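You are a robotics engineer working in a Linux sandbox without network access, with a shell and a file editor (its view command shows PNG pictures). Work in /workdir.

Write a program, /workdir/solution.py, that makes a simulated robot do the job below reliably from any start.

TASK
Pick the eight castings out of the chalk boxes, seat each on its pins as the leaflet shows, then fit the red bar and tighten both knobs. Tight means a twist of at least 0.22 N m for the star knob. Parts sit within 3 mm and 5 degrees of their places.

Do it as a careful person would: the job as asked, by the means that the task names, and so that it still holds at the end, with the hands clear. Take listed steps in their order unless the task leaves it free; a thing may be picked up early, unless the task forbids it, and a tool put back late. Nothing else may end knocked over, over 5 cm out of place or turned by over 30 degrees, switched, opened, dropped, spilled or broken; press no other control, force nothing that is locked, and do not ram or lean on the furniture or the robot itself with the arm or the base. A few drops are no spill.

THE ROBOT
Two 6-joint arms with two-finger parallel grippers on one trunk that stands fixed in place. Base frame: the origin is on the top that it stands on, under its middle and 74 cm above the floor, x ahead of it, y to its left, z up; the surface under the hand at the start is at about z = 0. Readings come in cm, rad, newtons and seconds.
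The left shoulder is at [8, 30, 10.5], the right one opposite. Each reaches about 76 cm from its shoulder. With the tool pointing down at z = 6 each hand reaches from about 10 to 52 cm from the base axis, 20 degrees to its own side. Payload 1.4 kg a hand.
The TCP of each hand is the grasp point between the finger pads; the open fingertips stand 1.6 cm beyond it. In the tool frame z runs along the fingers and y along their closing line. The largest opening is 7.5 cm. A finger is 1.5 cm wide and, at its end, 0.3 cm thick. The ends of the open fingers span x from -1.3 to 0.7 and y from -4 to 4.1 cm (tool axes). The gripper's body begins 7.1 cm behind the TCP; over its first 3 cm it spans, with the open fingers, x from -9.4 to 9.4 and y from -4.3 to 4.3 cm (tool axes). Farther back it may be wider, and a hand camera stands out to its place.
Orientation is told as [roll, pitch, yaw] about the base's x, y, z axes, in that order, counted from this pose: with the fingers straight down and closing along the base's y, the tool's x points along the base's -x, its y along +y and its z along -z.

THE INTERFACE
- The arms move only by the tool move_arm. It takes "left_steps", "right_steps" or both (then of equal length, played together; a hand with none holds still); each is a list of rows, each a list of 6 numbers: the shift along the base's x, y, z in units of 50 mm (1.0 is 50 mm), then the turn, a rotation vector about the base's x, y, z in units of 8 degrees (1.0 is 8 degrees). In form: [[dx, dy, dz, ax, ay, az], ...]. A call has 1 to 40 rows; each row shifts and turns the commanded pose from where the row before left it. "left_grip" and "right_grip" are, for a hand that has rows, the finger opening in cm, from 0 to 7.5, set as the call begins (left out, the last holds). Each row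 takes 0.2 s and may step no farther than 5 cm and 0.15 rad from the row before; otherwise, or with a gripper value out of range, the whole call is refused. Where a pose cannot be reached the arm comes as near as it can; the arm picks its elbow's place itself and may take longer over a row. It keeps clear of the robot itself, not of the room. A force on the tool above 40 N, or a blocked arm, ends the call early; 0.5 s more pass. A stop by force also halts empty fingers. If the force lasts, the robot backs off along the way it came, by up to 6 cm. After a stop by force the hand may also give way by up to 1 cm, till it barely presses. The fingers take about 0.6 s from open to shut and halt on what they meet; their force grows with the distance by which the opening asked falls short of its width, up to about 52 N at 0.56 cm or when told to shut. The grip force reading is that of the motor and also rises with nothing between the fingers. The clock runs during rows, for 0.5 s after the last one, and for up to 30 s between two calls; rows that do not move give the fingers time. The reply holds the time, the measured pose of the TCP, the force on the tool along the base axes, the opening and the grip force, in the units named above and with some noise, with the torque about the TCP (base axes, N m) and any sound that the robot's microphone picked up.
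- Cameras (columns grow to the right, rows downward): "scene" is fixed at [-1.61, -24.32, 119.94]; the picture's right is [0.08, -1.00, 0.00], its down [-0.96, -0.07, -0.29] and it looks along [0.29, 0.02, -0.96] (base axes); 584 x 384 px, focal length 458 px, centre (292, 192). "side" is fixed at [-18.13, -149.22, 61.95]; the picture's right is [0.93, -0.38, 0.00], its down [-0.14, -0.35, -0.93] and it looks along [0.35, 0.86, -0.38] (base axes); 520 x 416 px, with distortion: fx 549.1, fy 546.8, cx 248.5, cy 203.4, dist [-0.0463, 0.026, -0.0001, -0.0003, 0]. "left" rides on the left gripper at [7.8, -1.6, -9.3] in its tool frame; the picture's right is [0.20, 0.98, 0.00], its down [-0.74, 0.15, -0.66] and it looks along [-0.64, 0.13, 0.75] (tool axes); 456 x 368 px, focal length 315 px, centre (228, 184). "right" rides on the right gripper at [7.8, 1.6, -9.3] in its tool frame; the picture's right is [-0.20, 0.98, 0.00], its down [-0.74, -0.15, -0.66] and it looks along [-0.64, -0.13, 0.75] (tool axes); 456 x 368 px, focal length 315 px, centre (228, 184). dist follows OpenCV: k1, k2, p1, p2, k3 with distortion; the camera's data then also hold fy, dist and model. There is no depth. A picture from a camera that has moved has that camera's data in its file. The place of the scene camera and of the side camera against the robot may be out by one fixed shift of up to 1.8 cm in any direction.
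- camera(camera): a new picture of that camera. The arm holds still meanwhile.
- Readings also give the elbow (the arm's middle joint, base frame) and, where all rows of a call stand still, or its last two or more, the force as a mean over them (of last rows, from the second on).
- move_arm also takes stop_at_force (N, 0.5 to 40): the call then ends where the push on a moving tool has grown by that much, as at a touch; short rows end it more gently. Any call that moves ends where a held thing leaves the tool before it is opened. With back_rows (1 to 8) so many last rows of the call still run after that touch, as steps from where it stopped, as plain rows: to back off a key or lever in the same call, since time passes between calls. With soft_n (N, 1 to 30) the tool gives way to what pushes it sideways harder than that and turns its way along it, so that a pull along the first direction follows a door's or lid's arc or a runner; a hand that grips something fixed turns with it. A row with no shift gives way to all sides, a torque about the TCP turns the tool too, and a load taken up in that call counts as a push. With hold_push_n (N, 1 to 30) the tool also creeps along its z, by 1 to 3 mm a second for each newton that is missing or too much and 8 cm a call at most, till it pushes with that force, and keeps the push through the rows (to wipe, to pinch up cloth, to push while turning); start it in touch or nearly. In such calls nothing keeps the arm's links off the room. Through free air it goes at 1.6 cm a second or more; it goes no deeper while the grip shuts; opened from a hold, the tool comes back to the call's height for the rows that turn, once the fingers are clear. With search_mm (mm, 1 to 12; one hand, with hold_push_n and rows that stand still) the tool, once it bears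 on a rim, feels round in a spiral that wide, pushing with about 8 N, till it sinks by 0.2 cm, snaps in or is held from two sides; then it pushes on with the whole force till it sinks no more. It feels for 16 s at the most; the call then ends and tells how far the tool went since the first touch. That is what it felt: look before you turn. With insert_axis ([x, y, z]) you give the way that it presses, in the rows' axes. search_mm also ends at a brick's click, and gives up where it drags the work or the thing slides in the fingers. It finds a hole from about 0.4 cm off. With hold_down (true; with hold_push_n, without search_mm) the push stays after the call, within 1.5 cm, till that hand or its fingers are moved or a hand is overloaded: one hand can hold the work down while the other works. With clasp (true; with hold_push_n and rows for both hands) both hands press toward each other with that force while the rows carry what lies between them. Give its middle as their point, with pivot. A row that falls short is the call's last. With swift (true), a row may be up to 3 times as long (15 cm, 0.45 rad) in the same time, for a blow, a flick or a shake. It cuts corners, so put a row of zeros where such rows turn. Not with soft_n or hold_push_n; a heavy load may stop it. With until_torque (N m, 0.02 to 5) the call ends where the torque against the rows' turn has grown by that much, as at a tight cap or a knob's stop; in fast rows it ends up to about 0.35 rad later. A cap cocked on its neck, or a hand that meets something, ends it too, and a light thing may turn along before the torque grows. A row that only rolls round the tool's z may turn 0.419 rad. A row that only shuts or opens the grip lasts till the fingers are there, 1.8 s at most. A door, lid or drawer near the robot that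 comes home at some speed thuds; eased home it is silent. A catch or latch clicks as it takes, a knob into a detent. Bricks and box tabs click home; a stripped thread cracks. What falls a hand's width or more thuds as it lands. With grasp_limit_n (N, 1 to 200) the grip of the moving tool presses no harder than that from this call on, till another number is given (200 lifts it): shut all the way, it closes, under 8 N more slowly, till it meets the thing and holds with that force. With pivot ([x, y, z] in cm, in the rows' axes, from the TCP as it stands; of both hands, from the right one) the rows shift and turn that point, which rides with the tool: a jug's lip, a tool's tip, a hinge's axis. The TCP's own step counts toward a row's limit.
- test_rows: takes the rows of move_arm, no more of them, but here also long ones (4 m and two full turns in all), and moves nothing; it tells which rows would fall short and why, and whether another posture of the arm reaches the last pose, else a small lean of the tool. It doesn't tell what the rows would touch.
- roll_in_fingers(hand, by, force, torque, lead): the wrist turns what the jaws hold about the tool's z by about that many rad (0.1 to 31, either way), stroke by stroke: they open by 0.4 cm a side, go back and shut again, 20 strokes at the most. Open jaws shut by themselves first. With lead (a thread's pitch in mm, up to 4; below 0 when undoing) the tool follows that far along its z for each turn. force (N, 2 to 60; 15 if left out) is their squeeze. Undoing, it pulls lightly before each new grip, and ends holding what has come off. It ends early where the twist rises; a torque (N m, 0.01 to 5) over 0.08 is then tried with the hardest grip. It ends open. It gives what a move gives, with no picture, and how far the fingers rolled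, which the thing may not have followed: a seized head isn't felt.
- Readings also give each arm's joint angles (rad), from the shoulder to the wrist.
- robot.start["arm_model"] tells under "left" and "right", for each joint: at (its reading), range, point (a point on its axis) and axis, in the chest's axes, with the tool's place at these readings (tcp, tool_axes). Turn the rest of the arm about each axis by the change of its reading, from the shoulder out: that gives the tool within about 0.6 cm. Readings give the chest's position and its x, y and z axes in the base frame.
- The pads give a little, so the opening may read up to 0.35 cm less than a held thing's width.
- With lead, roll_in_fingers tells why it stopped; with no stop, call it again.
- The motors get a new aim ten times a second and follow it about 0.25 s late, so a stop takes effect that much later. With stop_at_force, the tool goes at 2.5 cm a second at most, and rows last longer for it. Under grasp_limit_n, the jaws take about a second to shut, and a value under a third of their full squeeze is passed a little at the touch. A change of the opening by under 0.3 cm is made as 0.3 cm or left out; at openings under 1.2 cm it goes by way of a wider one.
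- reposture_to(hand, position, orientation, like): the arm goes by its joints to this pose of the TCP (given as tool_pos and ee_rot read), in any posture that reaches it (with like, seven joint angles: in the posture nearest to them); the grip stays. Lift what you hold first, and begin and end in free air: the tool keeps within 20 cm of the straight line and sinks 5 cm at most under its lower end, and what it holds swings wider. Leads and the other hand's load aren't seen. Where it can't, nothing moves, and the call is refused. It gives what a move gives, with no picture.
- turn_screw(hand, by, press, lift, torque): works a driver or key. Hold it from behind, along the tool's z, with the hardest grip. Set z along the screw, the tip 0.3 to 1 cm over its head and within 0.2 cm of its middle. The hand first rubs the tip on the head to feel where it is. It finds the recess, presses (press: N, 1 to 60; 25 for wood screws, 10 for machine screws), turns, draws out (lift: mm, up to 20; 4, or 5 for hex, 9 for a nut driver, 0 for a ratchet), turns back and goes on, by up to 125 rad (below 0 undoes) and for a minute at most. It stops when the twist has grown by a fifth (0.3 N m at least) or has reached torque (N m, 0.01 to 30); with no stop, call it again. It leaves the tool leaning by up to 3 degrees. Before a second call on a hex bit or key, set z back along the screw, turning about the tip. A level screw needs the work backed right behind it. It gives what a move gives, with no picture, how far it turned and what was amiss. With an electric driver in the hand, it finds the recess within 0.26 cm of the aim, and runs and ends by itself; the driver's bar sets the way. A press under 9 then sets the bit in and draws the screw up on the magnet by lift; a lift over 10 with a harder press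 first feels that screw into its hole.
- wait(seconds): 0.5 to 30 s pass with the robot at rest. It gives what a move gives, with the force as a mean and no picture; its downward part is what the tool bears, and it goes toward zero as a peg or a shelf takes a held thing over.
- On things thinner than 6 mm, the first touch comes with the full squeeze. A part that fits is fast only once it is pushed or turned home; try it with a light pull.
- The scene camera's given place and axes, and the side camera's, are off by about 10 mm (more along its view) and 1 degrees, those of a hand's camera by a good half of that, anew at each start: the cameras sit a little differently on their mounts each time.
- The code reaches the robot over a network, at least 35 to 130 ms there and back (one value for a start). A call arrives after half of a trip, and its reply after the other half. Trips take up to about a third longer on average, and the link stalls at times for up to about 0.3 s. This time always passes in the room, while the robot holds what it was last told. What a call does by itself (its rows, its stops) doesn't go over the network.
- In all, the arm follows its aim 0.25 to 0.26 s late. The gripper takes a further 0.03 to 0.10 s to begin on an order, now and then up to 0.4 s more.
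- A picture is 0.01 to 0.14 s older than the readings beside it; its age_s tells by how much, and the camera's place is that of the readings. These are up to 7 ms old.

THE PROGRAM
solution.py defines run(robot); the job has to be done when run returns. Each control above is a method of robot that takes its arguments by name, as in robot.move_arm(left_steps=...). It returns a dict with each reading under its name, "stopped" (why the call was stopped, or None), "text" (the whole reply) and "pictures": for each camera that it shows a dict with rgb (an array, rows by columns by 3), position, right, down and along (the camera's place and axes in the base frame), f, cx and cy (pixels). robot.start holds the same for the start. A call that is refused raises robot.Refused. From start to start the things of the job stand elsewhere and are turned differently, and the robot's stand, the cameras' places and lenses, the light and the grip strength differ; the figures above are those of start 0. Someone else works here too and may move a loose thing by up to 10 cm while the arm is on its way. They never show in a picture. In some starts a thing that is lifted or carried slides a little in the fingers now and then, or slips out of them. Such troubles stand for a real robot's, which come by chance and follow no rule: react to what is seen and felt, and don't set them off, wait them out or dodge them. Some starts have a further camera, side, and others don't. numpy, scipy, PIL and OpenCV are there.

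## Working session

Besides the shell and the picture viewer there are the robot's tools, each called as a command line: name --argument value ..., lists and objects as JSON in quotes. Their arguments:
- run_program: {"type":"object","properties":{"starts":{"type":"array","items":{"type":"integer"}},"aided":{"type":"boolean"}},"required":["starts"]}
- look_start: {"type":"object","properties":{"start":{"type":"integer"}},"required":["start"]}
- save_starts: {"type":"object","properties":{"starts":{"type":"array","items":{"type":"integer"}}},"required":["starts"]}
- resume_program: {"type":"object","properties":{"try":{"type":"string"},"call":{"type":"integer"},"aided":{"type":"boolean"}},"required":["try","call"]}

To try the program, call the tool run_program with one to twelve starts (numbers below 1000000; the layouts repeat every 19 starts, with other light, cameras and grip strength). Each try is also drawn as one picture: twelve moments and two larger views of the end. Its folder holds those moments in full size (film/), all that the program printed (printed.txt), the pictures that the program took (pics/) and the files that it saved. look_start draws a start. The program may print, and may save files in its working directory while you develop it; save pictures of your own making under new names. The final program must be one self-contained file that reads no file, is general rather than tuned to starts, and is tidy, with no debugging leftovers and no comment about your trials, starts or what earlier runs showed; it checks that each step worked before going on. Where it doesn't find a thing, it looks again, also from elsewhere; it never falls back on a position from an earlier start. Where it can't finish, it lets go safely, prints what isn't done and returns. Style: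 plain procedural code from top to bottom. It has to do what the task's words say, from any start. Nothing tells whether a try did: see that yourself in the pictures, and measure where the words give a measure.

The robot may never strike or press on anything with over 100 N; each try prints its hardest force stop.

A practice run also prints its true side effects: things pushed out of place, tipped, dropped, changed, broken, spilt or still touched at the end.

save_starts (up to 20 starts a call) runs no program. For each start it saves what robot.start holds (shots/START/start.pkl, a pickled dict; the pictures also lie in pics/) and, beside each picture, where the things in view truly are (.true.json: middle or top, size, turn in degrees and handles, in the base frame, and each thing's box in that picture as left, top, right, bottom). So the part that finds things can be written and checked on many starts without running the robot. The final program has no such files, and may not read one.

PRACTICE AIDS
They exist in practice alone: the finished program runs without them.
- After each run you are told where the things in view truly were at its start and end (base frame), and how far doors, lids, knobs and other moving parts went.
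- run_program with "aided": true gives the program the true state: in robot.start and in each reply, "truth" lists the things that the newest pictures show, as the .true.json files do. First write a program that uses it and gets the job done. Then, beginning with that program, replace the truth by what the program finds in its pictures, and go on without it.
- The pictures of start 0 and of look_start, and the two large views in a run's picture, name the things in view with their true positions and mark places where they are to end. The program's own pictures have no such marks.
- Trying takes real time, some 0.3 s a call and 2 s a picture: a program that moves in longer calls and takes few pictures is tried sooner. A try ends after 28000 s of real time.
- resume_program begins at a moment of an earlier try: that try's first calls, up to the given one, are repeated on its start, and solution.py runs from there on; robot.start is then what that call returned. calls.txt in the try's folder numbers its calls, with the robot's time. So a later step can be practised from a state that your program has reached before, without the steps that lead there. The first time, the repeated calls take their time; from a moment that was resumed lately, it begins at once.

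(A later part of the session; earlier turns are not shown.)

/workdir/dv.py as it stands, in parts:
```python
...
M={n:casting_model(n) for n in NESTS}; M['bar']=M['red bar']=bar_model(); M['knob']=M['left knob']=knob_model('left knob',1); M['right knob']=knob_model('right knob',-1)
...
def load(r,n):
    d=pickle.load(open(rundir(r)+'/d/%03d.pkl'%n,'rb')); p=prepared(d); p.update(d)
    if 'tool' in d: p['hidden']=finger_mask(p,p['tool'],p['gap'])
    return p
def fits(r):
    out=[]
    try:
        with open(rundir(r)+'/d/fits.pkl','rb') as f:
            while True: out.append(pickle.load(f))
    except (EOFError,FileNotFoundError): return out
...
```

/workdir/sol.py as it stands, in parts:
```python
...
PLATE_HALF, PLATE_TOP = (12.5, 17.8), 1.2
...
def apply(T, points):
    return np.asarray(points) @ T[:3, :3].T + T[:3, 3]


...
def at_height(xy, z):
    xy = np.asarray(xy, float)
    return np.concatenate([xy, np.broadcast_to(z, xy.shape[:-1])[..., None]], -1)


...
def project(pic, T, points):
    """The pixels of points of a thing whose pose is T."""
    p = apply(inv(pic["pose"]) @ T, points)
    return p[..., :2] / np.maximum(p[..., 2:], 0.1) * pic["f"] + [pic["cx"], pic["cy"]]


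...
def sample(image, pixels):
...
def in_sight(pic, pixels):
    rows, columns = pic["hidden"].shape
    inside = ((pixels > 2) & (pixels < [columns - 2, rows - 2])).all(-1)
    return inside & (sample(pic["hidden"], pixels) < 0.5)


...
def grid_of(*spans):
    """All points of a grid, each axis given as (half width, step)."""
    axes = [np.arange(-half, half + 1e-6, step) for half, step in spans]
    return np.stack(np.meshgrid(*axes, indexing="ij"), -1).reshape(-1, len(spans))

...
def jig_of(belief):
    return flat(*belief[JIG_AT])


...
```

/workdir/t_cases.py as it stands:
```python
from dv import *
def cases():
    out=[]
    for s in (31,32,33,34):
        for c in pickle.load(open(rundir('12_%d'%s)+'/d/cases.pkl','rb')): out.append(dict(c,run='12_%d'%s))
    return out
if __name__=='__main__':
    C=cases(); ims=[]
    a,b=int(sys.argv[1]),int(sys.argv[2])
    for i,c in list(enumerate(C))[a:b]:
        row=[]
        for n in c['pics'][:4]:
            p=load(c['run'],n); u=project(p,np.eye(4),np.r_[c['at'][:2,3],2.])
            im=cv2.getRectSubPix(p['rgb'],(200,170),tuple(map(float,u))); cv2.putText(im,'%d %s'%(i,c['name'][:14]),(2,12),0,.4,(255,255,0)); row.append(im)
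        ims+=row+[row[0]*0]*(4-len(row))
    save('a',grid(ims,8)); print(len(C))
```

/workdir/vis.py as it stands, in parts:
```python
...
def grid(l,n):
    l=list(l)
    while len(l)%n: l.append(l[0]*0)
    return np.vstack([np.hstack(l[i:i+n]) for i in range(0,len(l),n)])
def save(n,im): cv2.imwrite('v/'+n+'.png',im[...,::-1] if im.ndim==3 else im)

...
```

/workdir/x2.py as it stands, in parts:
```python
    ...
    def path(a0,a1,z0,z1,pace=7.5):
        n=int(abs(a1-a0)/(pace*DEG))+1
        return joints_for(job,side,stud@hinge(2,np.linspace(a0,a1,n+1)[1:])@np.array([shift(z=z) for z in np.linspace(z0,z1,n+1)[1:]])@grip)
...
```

View /workdir/v/a.png

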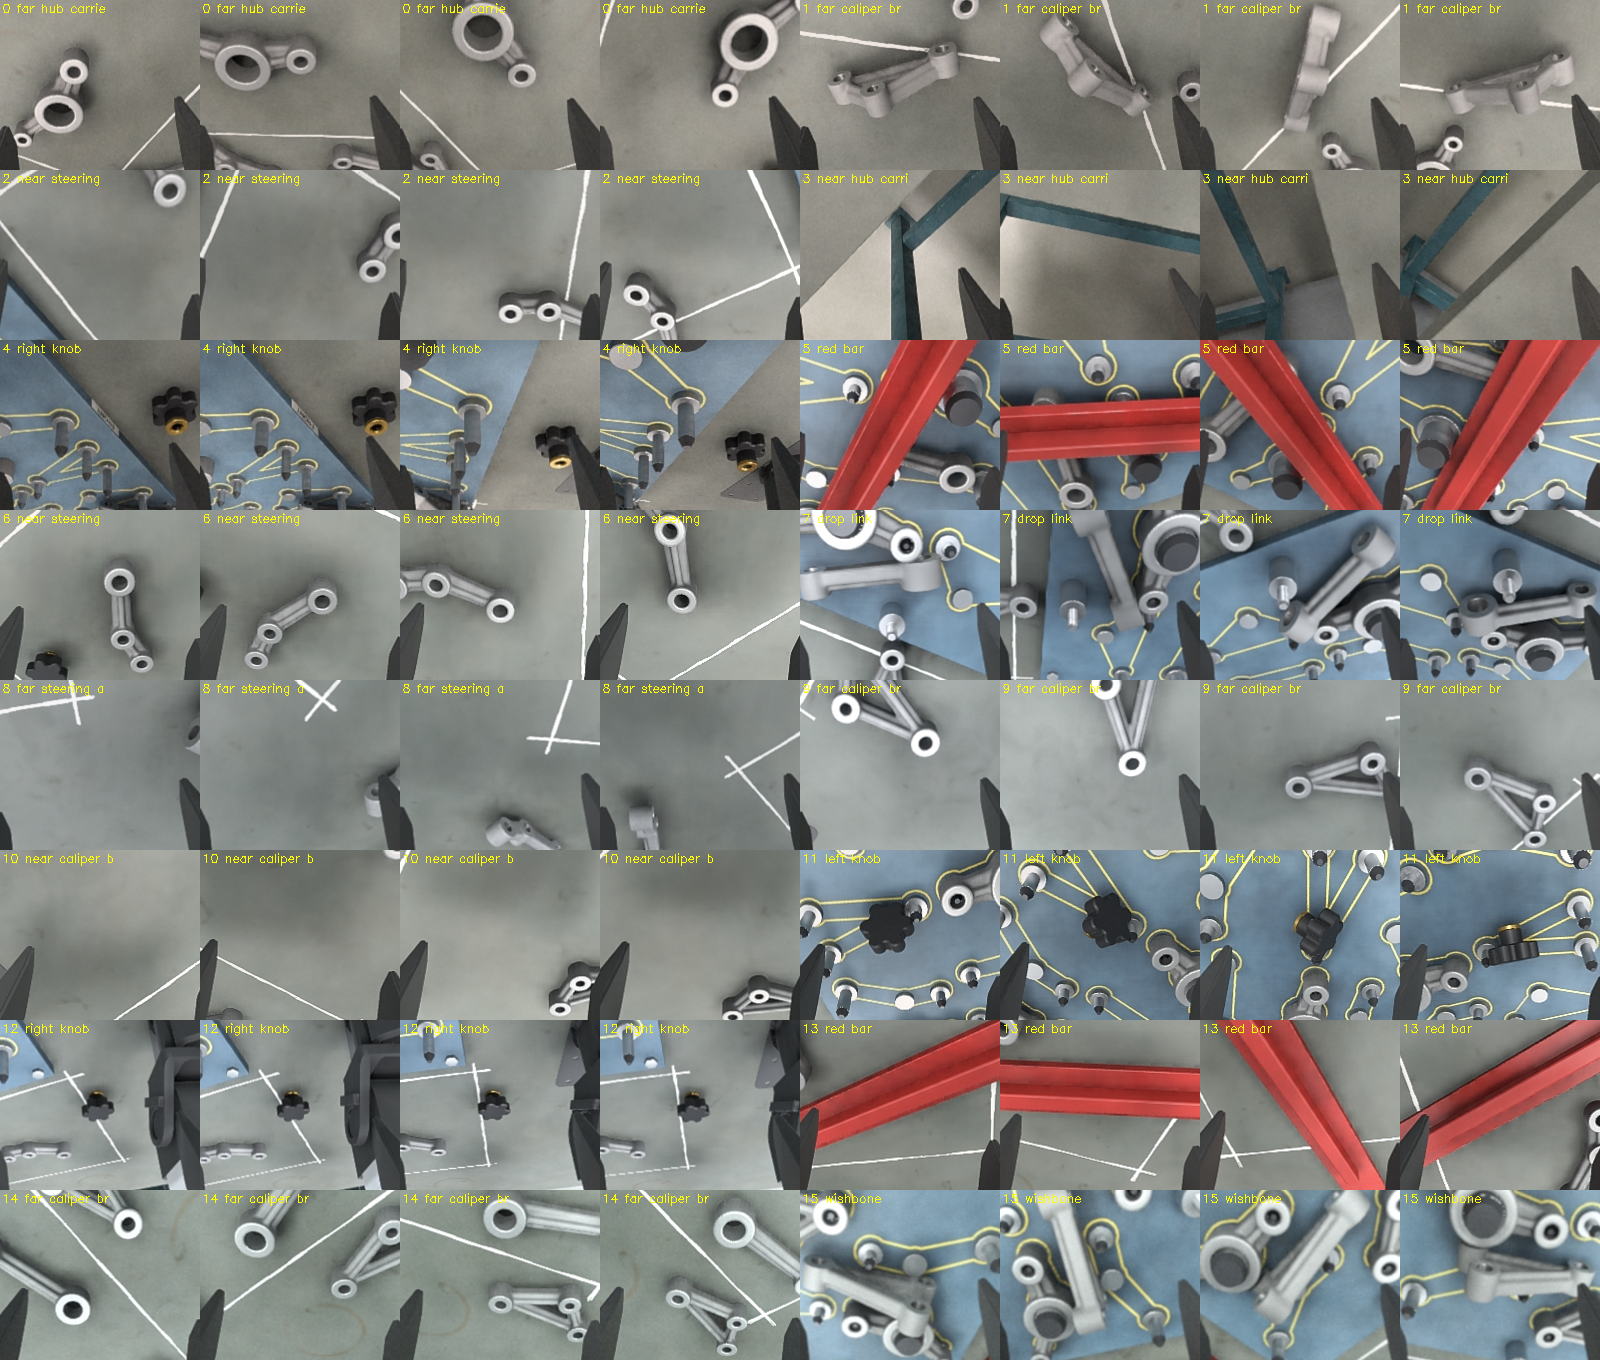

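```bash
cd /workdir && python t_cases.py 16 29 && cp v/a.png v/b.png && cat > t_chroma.py <<'E'
from t_cases import *
C=cases(); ims=[]
for i in (1,7,8,15,22,24,25,26,27):
    c=C[i]; p=load(c['run'],c['pics'][1]); L=np.log(cv2.GaussianBlur(p['colour'],(0,0),1.2)+10)
    g=(L[...,0]+L[...,2])/2-L[...,1]; b=L[...,2]-L[...,0]
    im=np.dstack([128+(g-np.median(g))*2000,128+(p['shade']-np.median(p['shade']))*100,128+(b-np.median(b))*500]).clip(0,255).astype(np.uint8)
    ims+=[p['rgb'],im]
save('a',cv2.resize(grid(ims,4),None,fx=.85,fy=.85,interpolation=cv2.INTER_AREA))
E
python t_chroma.py
```

```text
29
```

View /workdir/v/b.png

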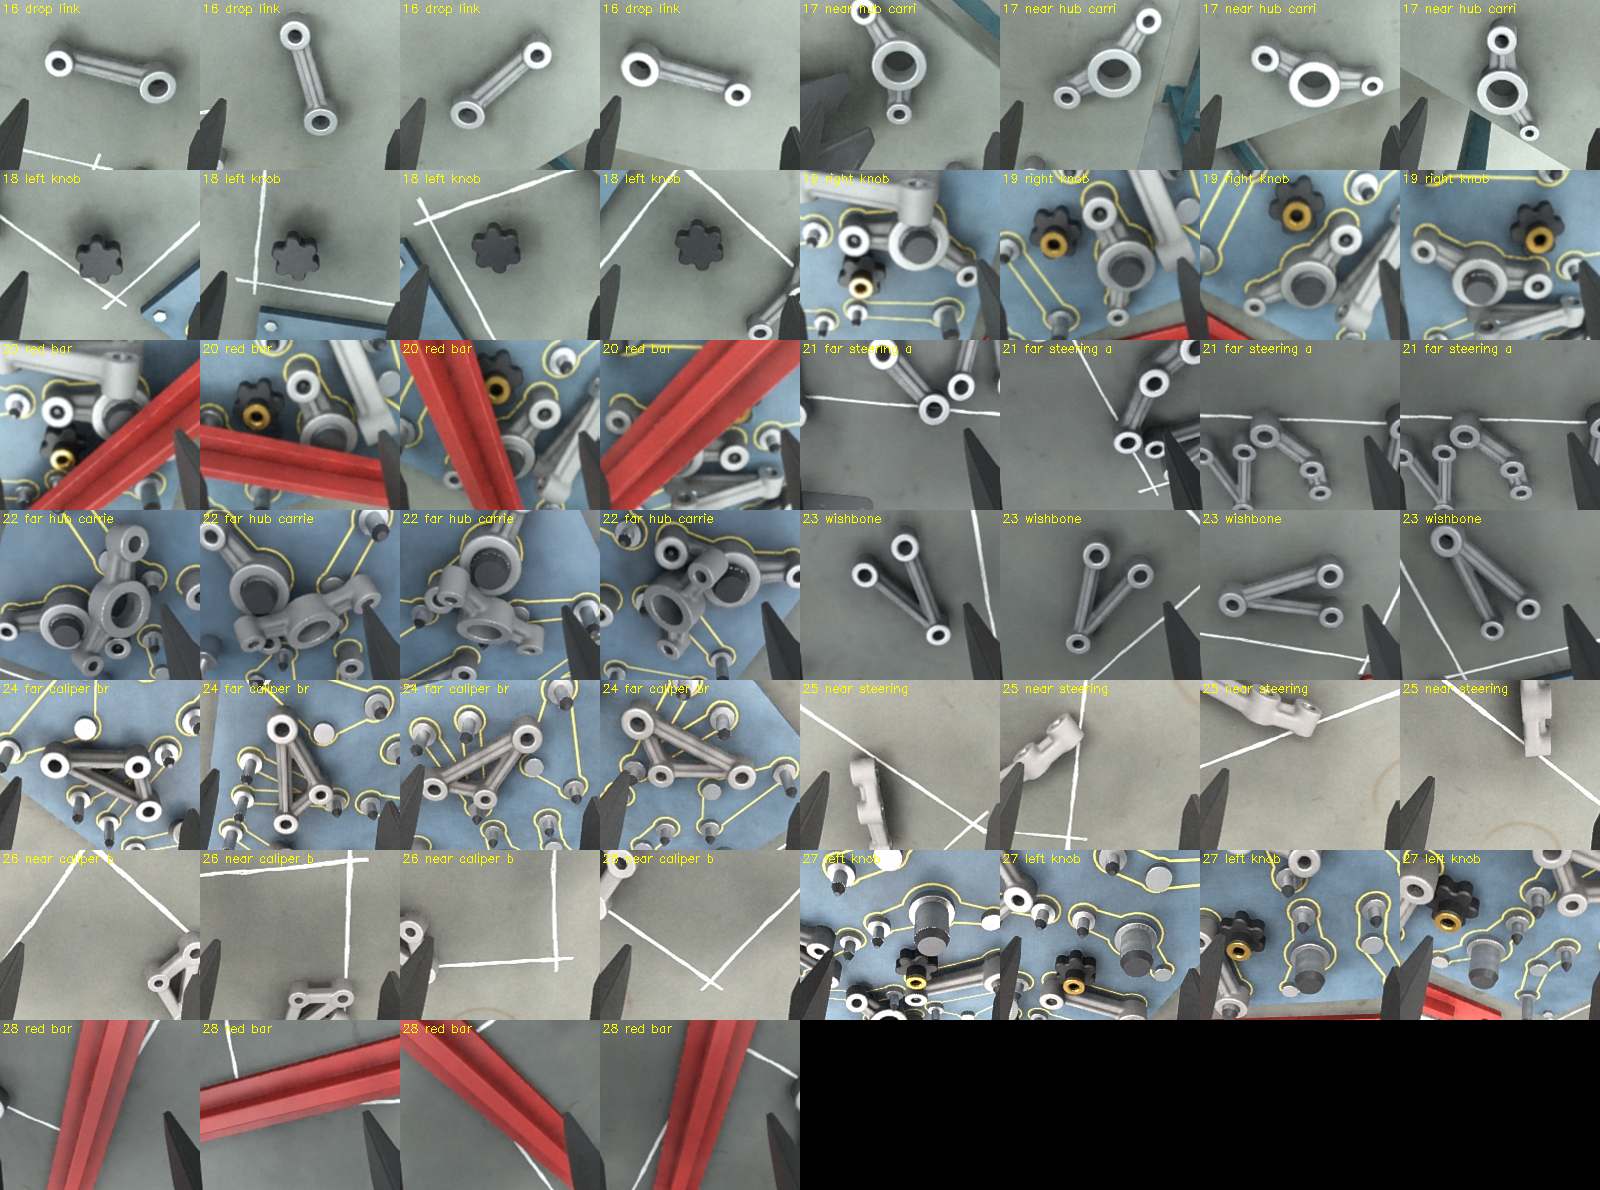

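View /workdir/v/a.png

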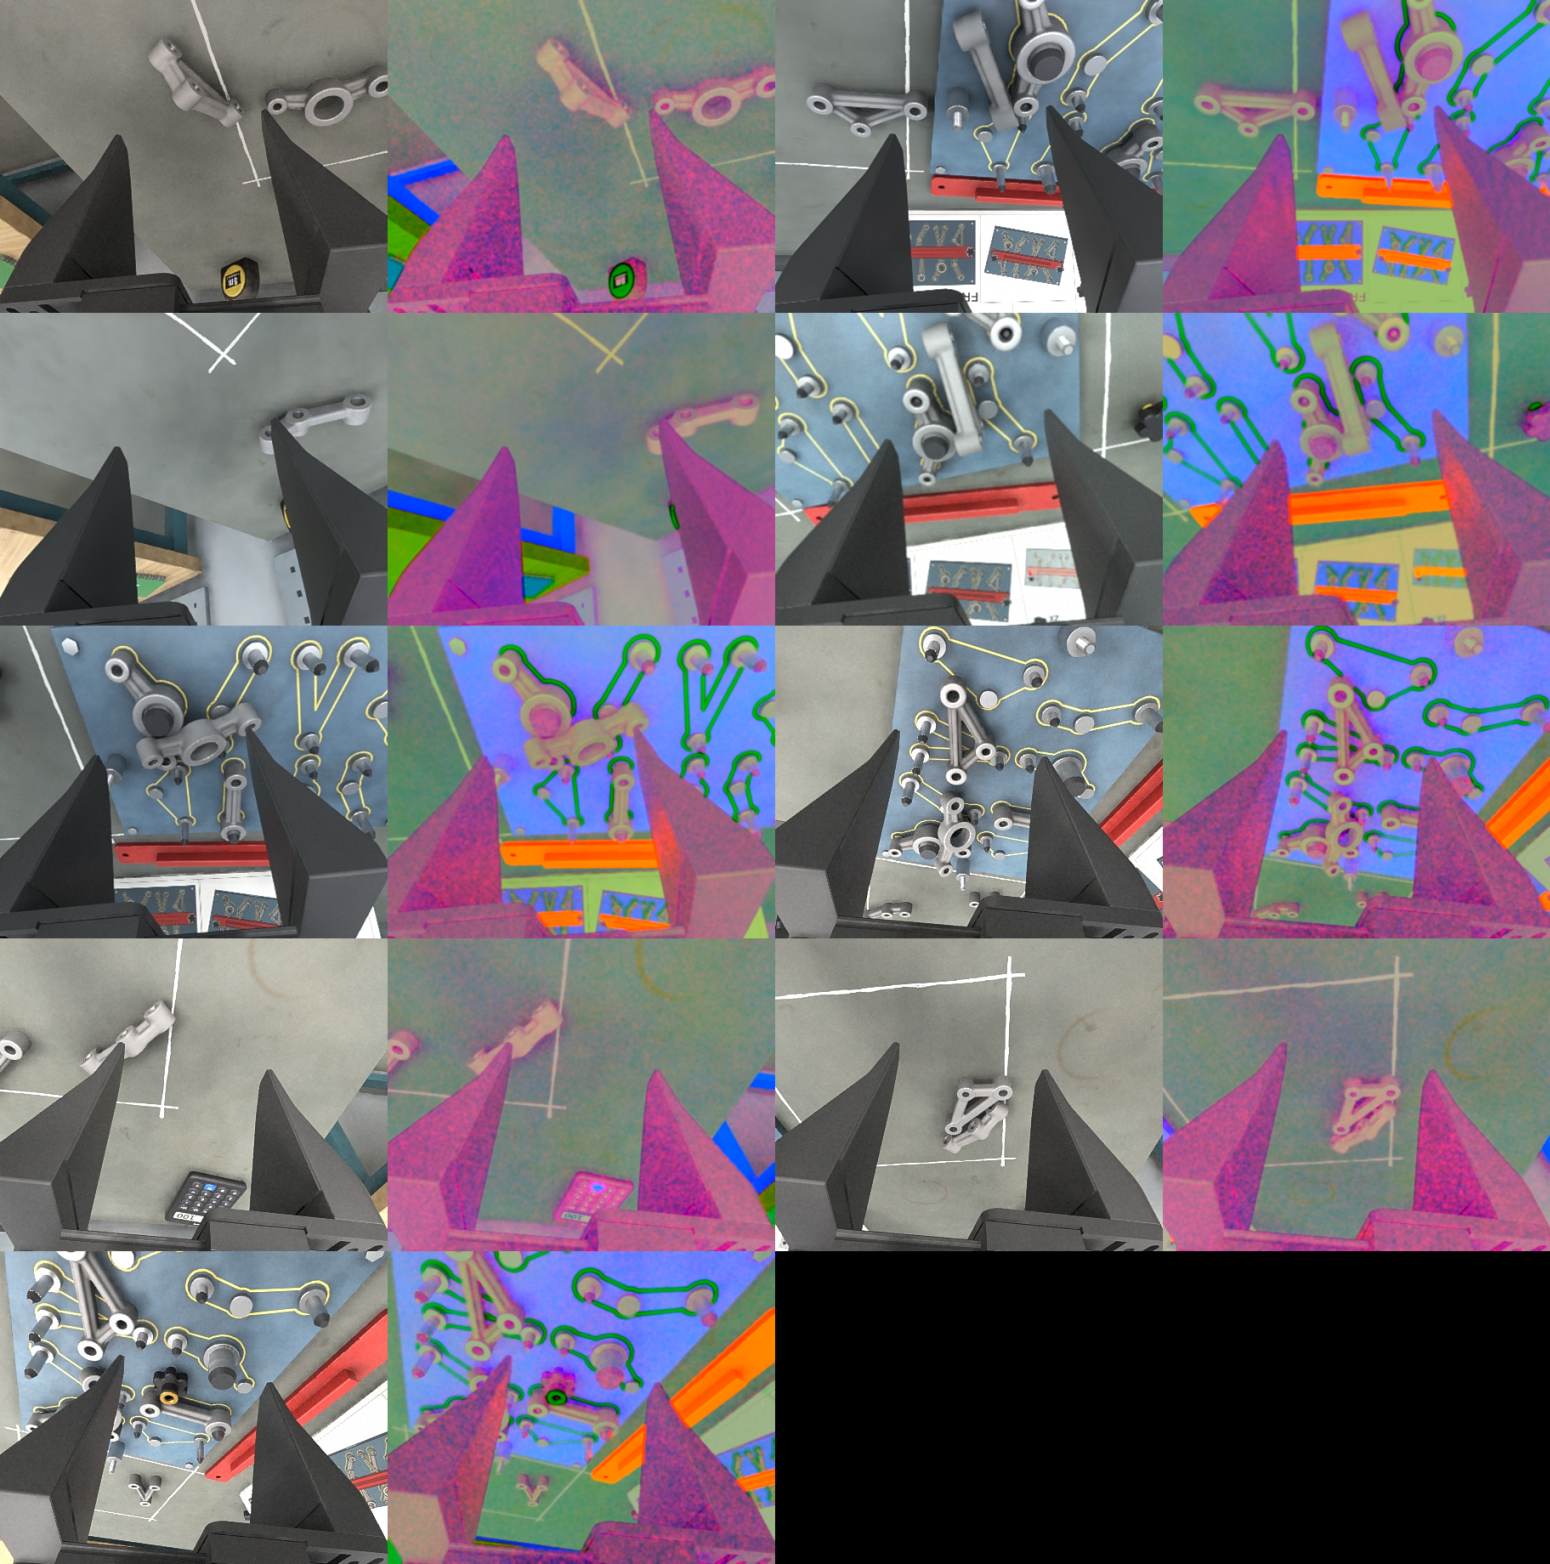

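```bash
cd /workdir && cat > t_col.py <<'E'
from dv import *
for d in sorted(glob.glob('runs/01[12]_start*')):
    r='%s_%s'%(d[6:8],d.split('start')[1]); F=[f for f in fits(r) if f[4]>.9]; out={}
    seen=set()
    for n,name,_,T,m in F:
        k=M[name]['kind']
        if n is None or n in seen: continue
        p=None
        if not os.path.exists(d+'/d/%03d.pkl'%n): continue
        dd=pickle.load(open(d+'/d/%03d.pkl'%n,'rb')); W=dd['pose']@T
        if abs(W[2,3])>.6 or dd['gap']<7 and k!='knob' or len(out.get((dd['side'],k),[]))>=3: continue
        seen.add(n); p=load(r,n); L=np.log(cv2.GaussianBlur(p['colour'],(0,0),1.2)+10)
        C=np.dstack([(L[...,0]+L[...,2])/2-L[...,1],L[...,2]-L[...,0],L.mean(2)]).astype(np.float32)
        P=M[name]['relief'][::7]; u=project(p,W,P*[.97,.97,1])[None]; ok=in_sight(p,u); f=sample(C,u)[ok]
        xy=at_height(W[:2,3]+grid_of((12,1),(12,1)),0.); xy=xy[(abs(apply(inv(jig_of(p['belief'])),xy)[:,:2])>np.add(PLATE_HALF,2)).any(1)]
        u=project(p,np.eye(4),xy)[None]; t=sample(C,u)[in_sight(p,u)]; t0=np.median(t,0)
        xy=apply(jig_of(p['belief']),at_height(grid_of((11,1),(16,1)),0.)); u=project(p,np.eye(4),xy)[None]; j=sample(C,u)[in_sight(p,u)]
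        out.setdefault((dd['side'],k),[]).append(np.r_[t0[:2],np.percentile(t[:,0],75)-t0[0],np.median(f,0)-t0,np.percentile(f[:,0],20)-t0[0],(np.median(j,0)-t0)[:2] if len(j)>50 else [np.nan]*2])
    for k,v in out.items():
        if k[1]=='casting' or int(r[3:])%4==0: print(r,k[0][0],k[1][:4],np.round(np.nanmedian(v,0)*100,1))
E
python t_col.py 2>/dev/null
```

```text
11_19 r cast [ -3.6 -13.9   0.5   3.    2.7  -6.6   2.5  -0.   23.8]
11_19 l cast [ -4.4 -10.7   0.3   3.2   3.5   3.8   2.6   nan   nan]
11_20 r cast [ -2.3  -6.9   0.3   2.7   1.8 -10.6   2.    nan   nan]
11_20 l cast [-4.  -3.6  0.3  3.4  3.   7.8  2.7  nan  nan]
11_20 r bar [ -0.6 -10.2  39.3  41.3 -83.5  -2.8  37.9   1.1   7.5]
11_20 l knob [ -4.   -3.6   0.4   4.3   7.1 -84.    3.2   nan   nan]
11_20 r knob [ -2.9  -7.7   0.3   4.4   6.4 -83.6   3.4   1.9  10.8]
11_21 r cast [-4.1 -8.   0.4  2.9  2.5 -9.7  2.2  nan  nan]
11_21 l cast [ -6.8 -11.3   0.5   3.1   3.4   2.1   2.3   0.   23.7]
11_22 r cast [-1.1  7.6  0.4  2.9  2.5 -7.8  2.3  nan  nan]
11_22 l cast [ -2.8   2.1   0.7   2.7   2.1 -19.4   2.3  -0.4  30.4]
11_23 r cast [ -4.6 -12.3   0.6   3.2   2.5  -4.2   2.4   nan   nan]
11_23 l cast [ -4.8 -17.8   0.4   3.2   3.7  10.8   2.5   nan   nan]
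11_24 l cast [-4.1  1.   0.7  3.2  1.8 11.2  2.5  0.6 25.6]
11_24 r cast [-7.7 22.5  0.3  2.8  1.1  7.6  1.9  0.3 27.5]
11_25 r cast [-2.9  7.2  1.   3.2  2.6  1.4  2.8  nan  nan]
11_25 l cast [-2.3  7.7  0.6  3.1  2.4 -3.8  2.3  1.1 18.8]
11_26 r cast [ -3.  -11.7   0.2   3.3   3.    2.8   2.8   nan   nan]
11_26 l cast [-3.8 -9.5  0.5  2.6  2.6 -4.3  1.9  0.1 30.2]
11_27 r cast [-1.9  1.6  0.4  3.3  2.8  3.1  2.8  nan  nan]
11_27 l cast [-5.1 -3.9  0.4  3.4  3.1  0.5  2.9  nan  nan]
11_28 r cast [ -5.  -11.3   0.6   3.5   2.6  12.9   3.    nan   nan]
11_28 l cast [ -4.8 -12.4   0.5   3.    2.4  -4.1   2.3   nan   nan]
11_28 l bar [ -2.1 -15.6  34.6  37.2 -75.4   0.3  32.6   0.4   7.5]
11_29 r cast [ -4.1  -7.1   0.3   3.    2.9 -14.4   2.6   nan   nan]
11_29 l cast [-1.2 -0.5  0.4  2.7  2.  -1.4  2.1 -0.  21.2]
11_30 r cast [ -3.7  -8.5   0.6   2.8   2.5 -13.6   2.    nan   nan]
11_30 l cast [-4.1 -7.7  1.1  2.6  2.1 -3.9  1.9  nan  nan]
12_19 r cast [ -3.6 -13.9   0.4   3.    2.8  -5.7   2.4   nan   nan]
12_19 l cast [ -4.4 -11.    0.3   3.2   3.6   4.    2.7   nan   nan]
12_21 r cast [-4.  -7.6  0.3  2.7  2.5 -9.5  1.8  nan  nan]
12_21 l cast [ -7.4 -11.7   0.5   3.4   3.6   4.7   2.7   nan   nan]
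12_23 r cast [ -4.5 -12.3   0.5   3.2   2.5  -4.1   2.3   nan   nan]
12_23 l cast [ -4.9 -17.7   0.4   3.2   3.7   9.6   2.4   nan   nan]
12_25 r cast [-2.9  7.1  0.9  3.2  2.6  1.6  2.9  nan  nan]
12_25 l cast [-2.5  7.7  0.4  3.2  2.1 -0.3  2.6  nan  nan]
12_26 r cast [ -3.  -11.7   0.3   3.4   3.1   4.    2.9   nan   nan]
12_26 l cast [-3.7 -9.1  1.3  2.3  2.1 -9.8  1.7  0.2 30.4]
12_27 r cast [-1.9  1.5  0.4  3.3  2.9  3.1  2.9  nan  nan]
12_27 l cast [-5.1 -3.9  0.4  3.3  2.9  0.8  2.8  nan  nan]
12_28 r cast [ -4.7 -10.5   0.7   3.1   1.7   2.6   1.6   nan   nan]
12_28 l cast [ -4.9 -13.2   0.5   3.    2.7  -4.2   2.2   nan   nan]
12_28 l bar [ -2.  -15.2  33.5  36.  -72.   -5.   32.   -1.   21.8]
12_28 l knob [ -5.  -12.9   0.7   4.4   5.5 -64.5   3.6   nan   nan]
12_29 r cast [ -4.1  -7.1   0.3   3.    2.9 -13.7   2.7   nan   nan]
12_29 l cast [ -1.2  -0.6   0.4   2.7   2.3 -12.2   2.3   0.1  25.1]
12_31 l cast [-2.7 -4.2  0.4  3.2  2.7 -0.5  2.8  nan  nan]
12_31 r cast [-2.6 -8.7  0.4  3.1  2.9  5.6  2.6  nan  nan]
12_32 r cast [-2.6  2.9  0.3  2.7  1.2 -4.8  1.3  nan  nan]
12_32 l cast [-3.1 -1.   1.6  2.6  1.7 -2.4  1.2 -0.1 26.5]
12_32 r knob [ -3.3   2.1   0.5   4.3   6.6 -80.6   3.2   nan   nan]
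12_32 l knob [ -3.7  -1.5   0.6   4.2   6.5 -68.6   3.2  -0.1  31.1]
12_32 l bar [ -0.9  -5.1  31.7  34.7 -67.2  -1.3  31.   -1.1  25.5]
12_33 r cast [-5.4  0.9  1.2  3.   1.7 -0.4  2.4  0.3 28.9]
12_33 l cast [ -5.5   2.4   0.5   2.7   2.1 -14.2   2.   -0.1  21.1]
12_34 r cast [ -3.2   1.8   0.4   2.7   2.6 -20.6   1.7   nan   nan]
12_34 l cast [ -3.4  -6.    0.4   3.2   2.8 -12.6   2.7   nan   nan]
```

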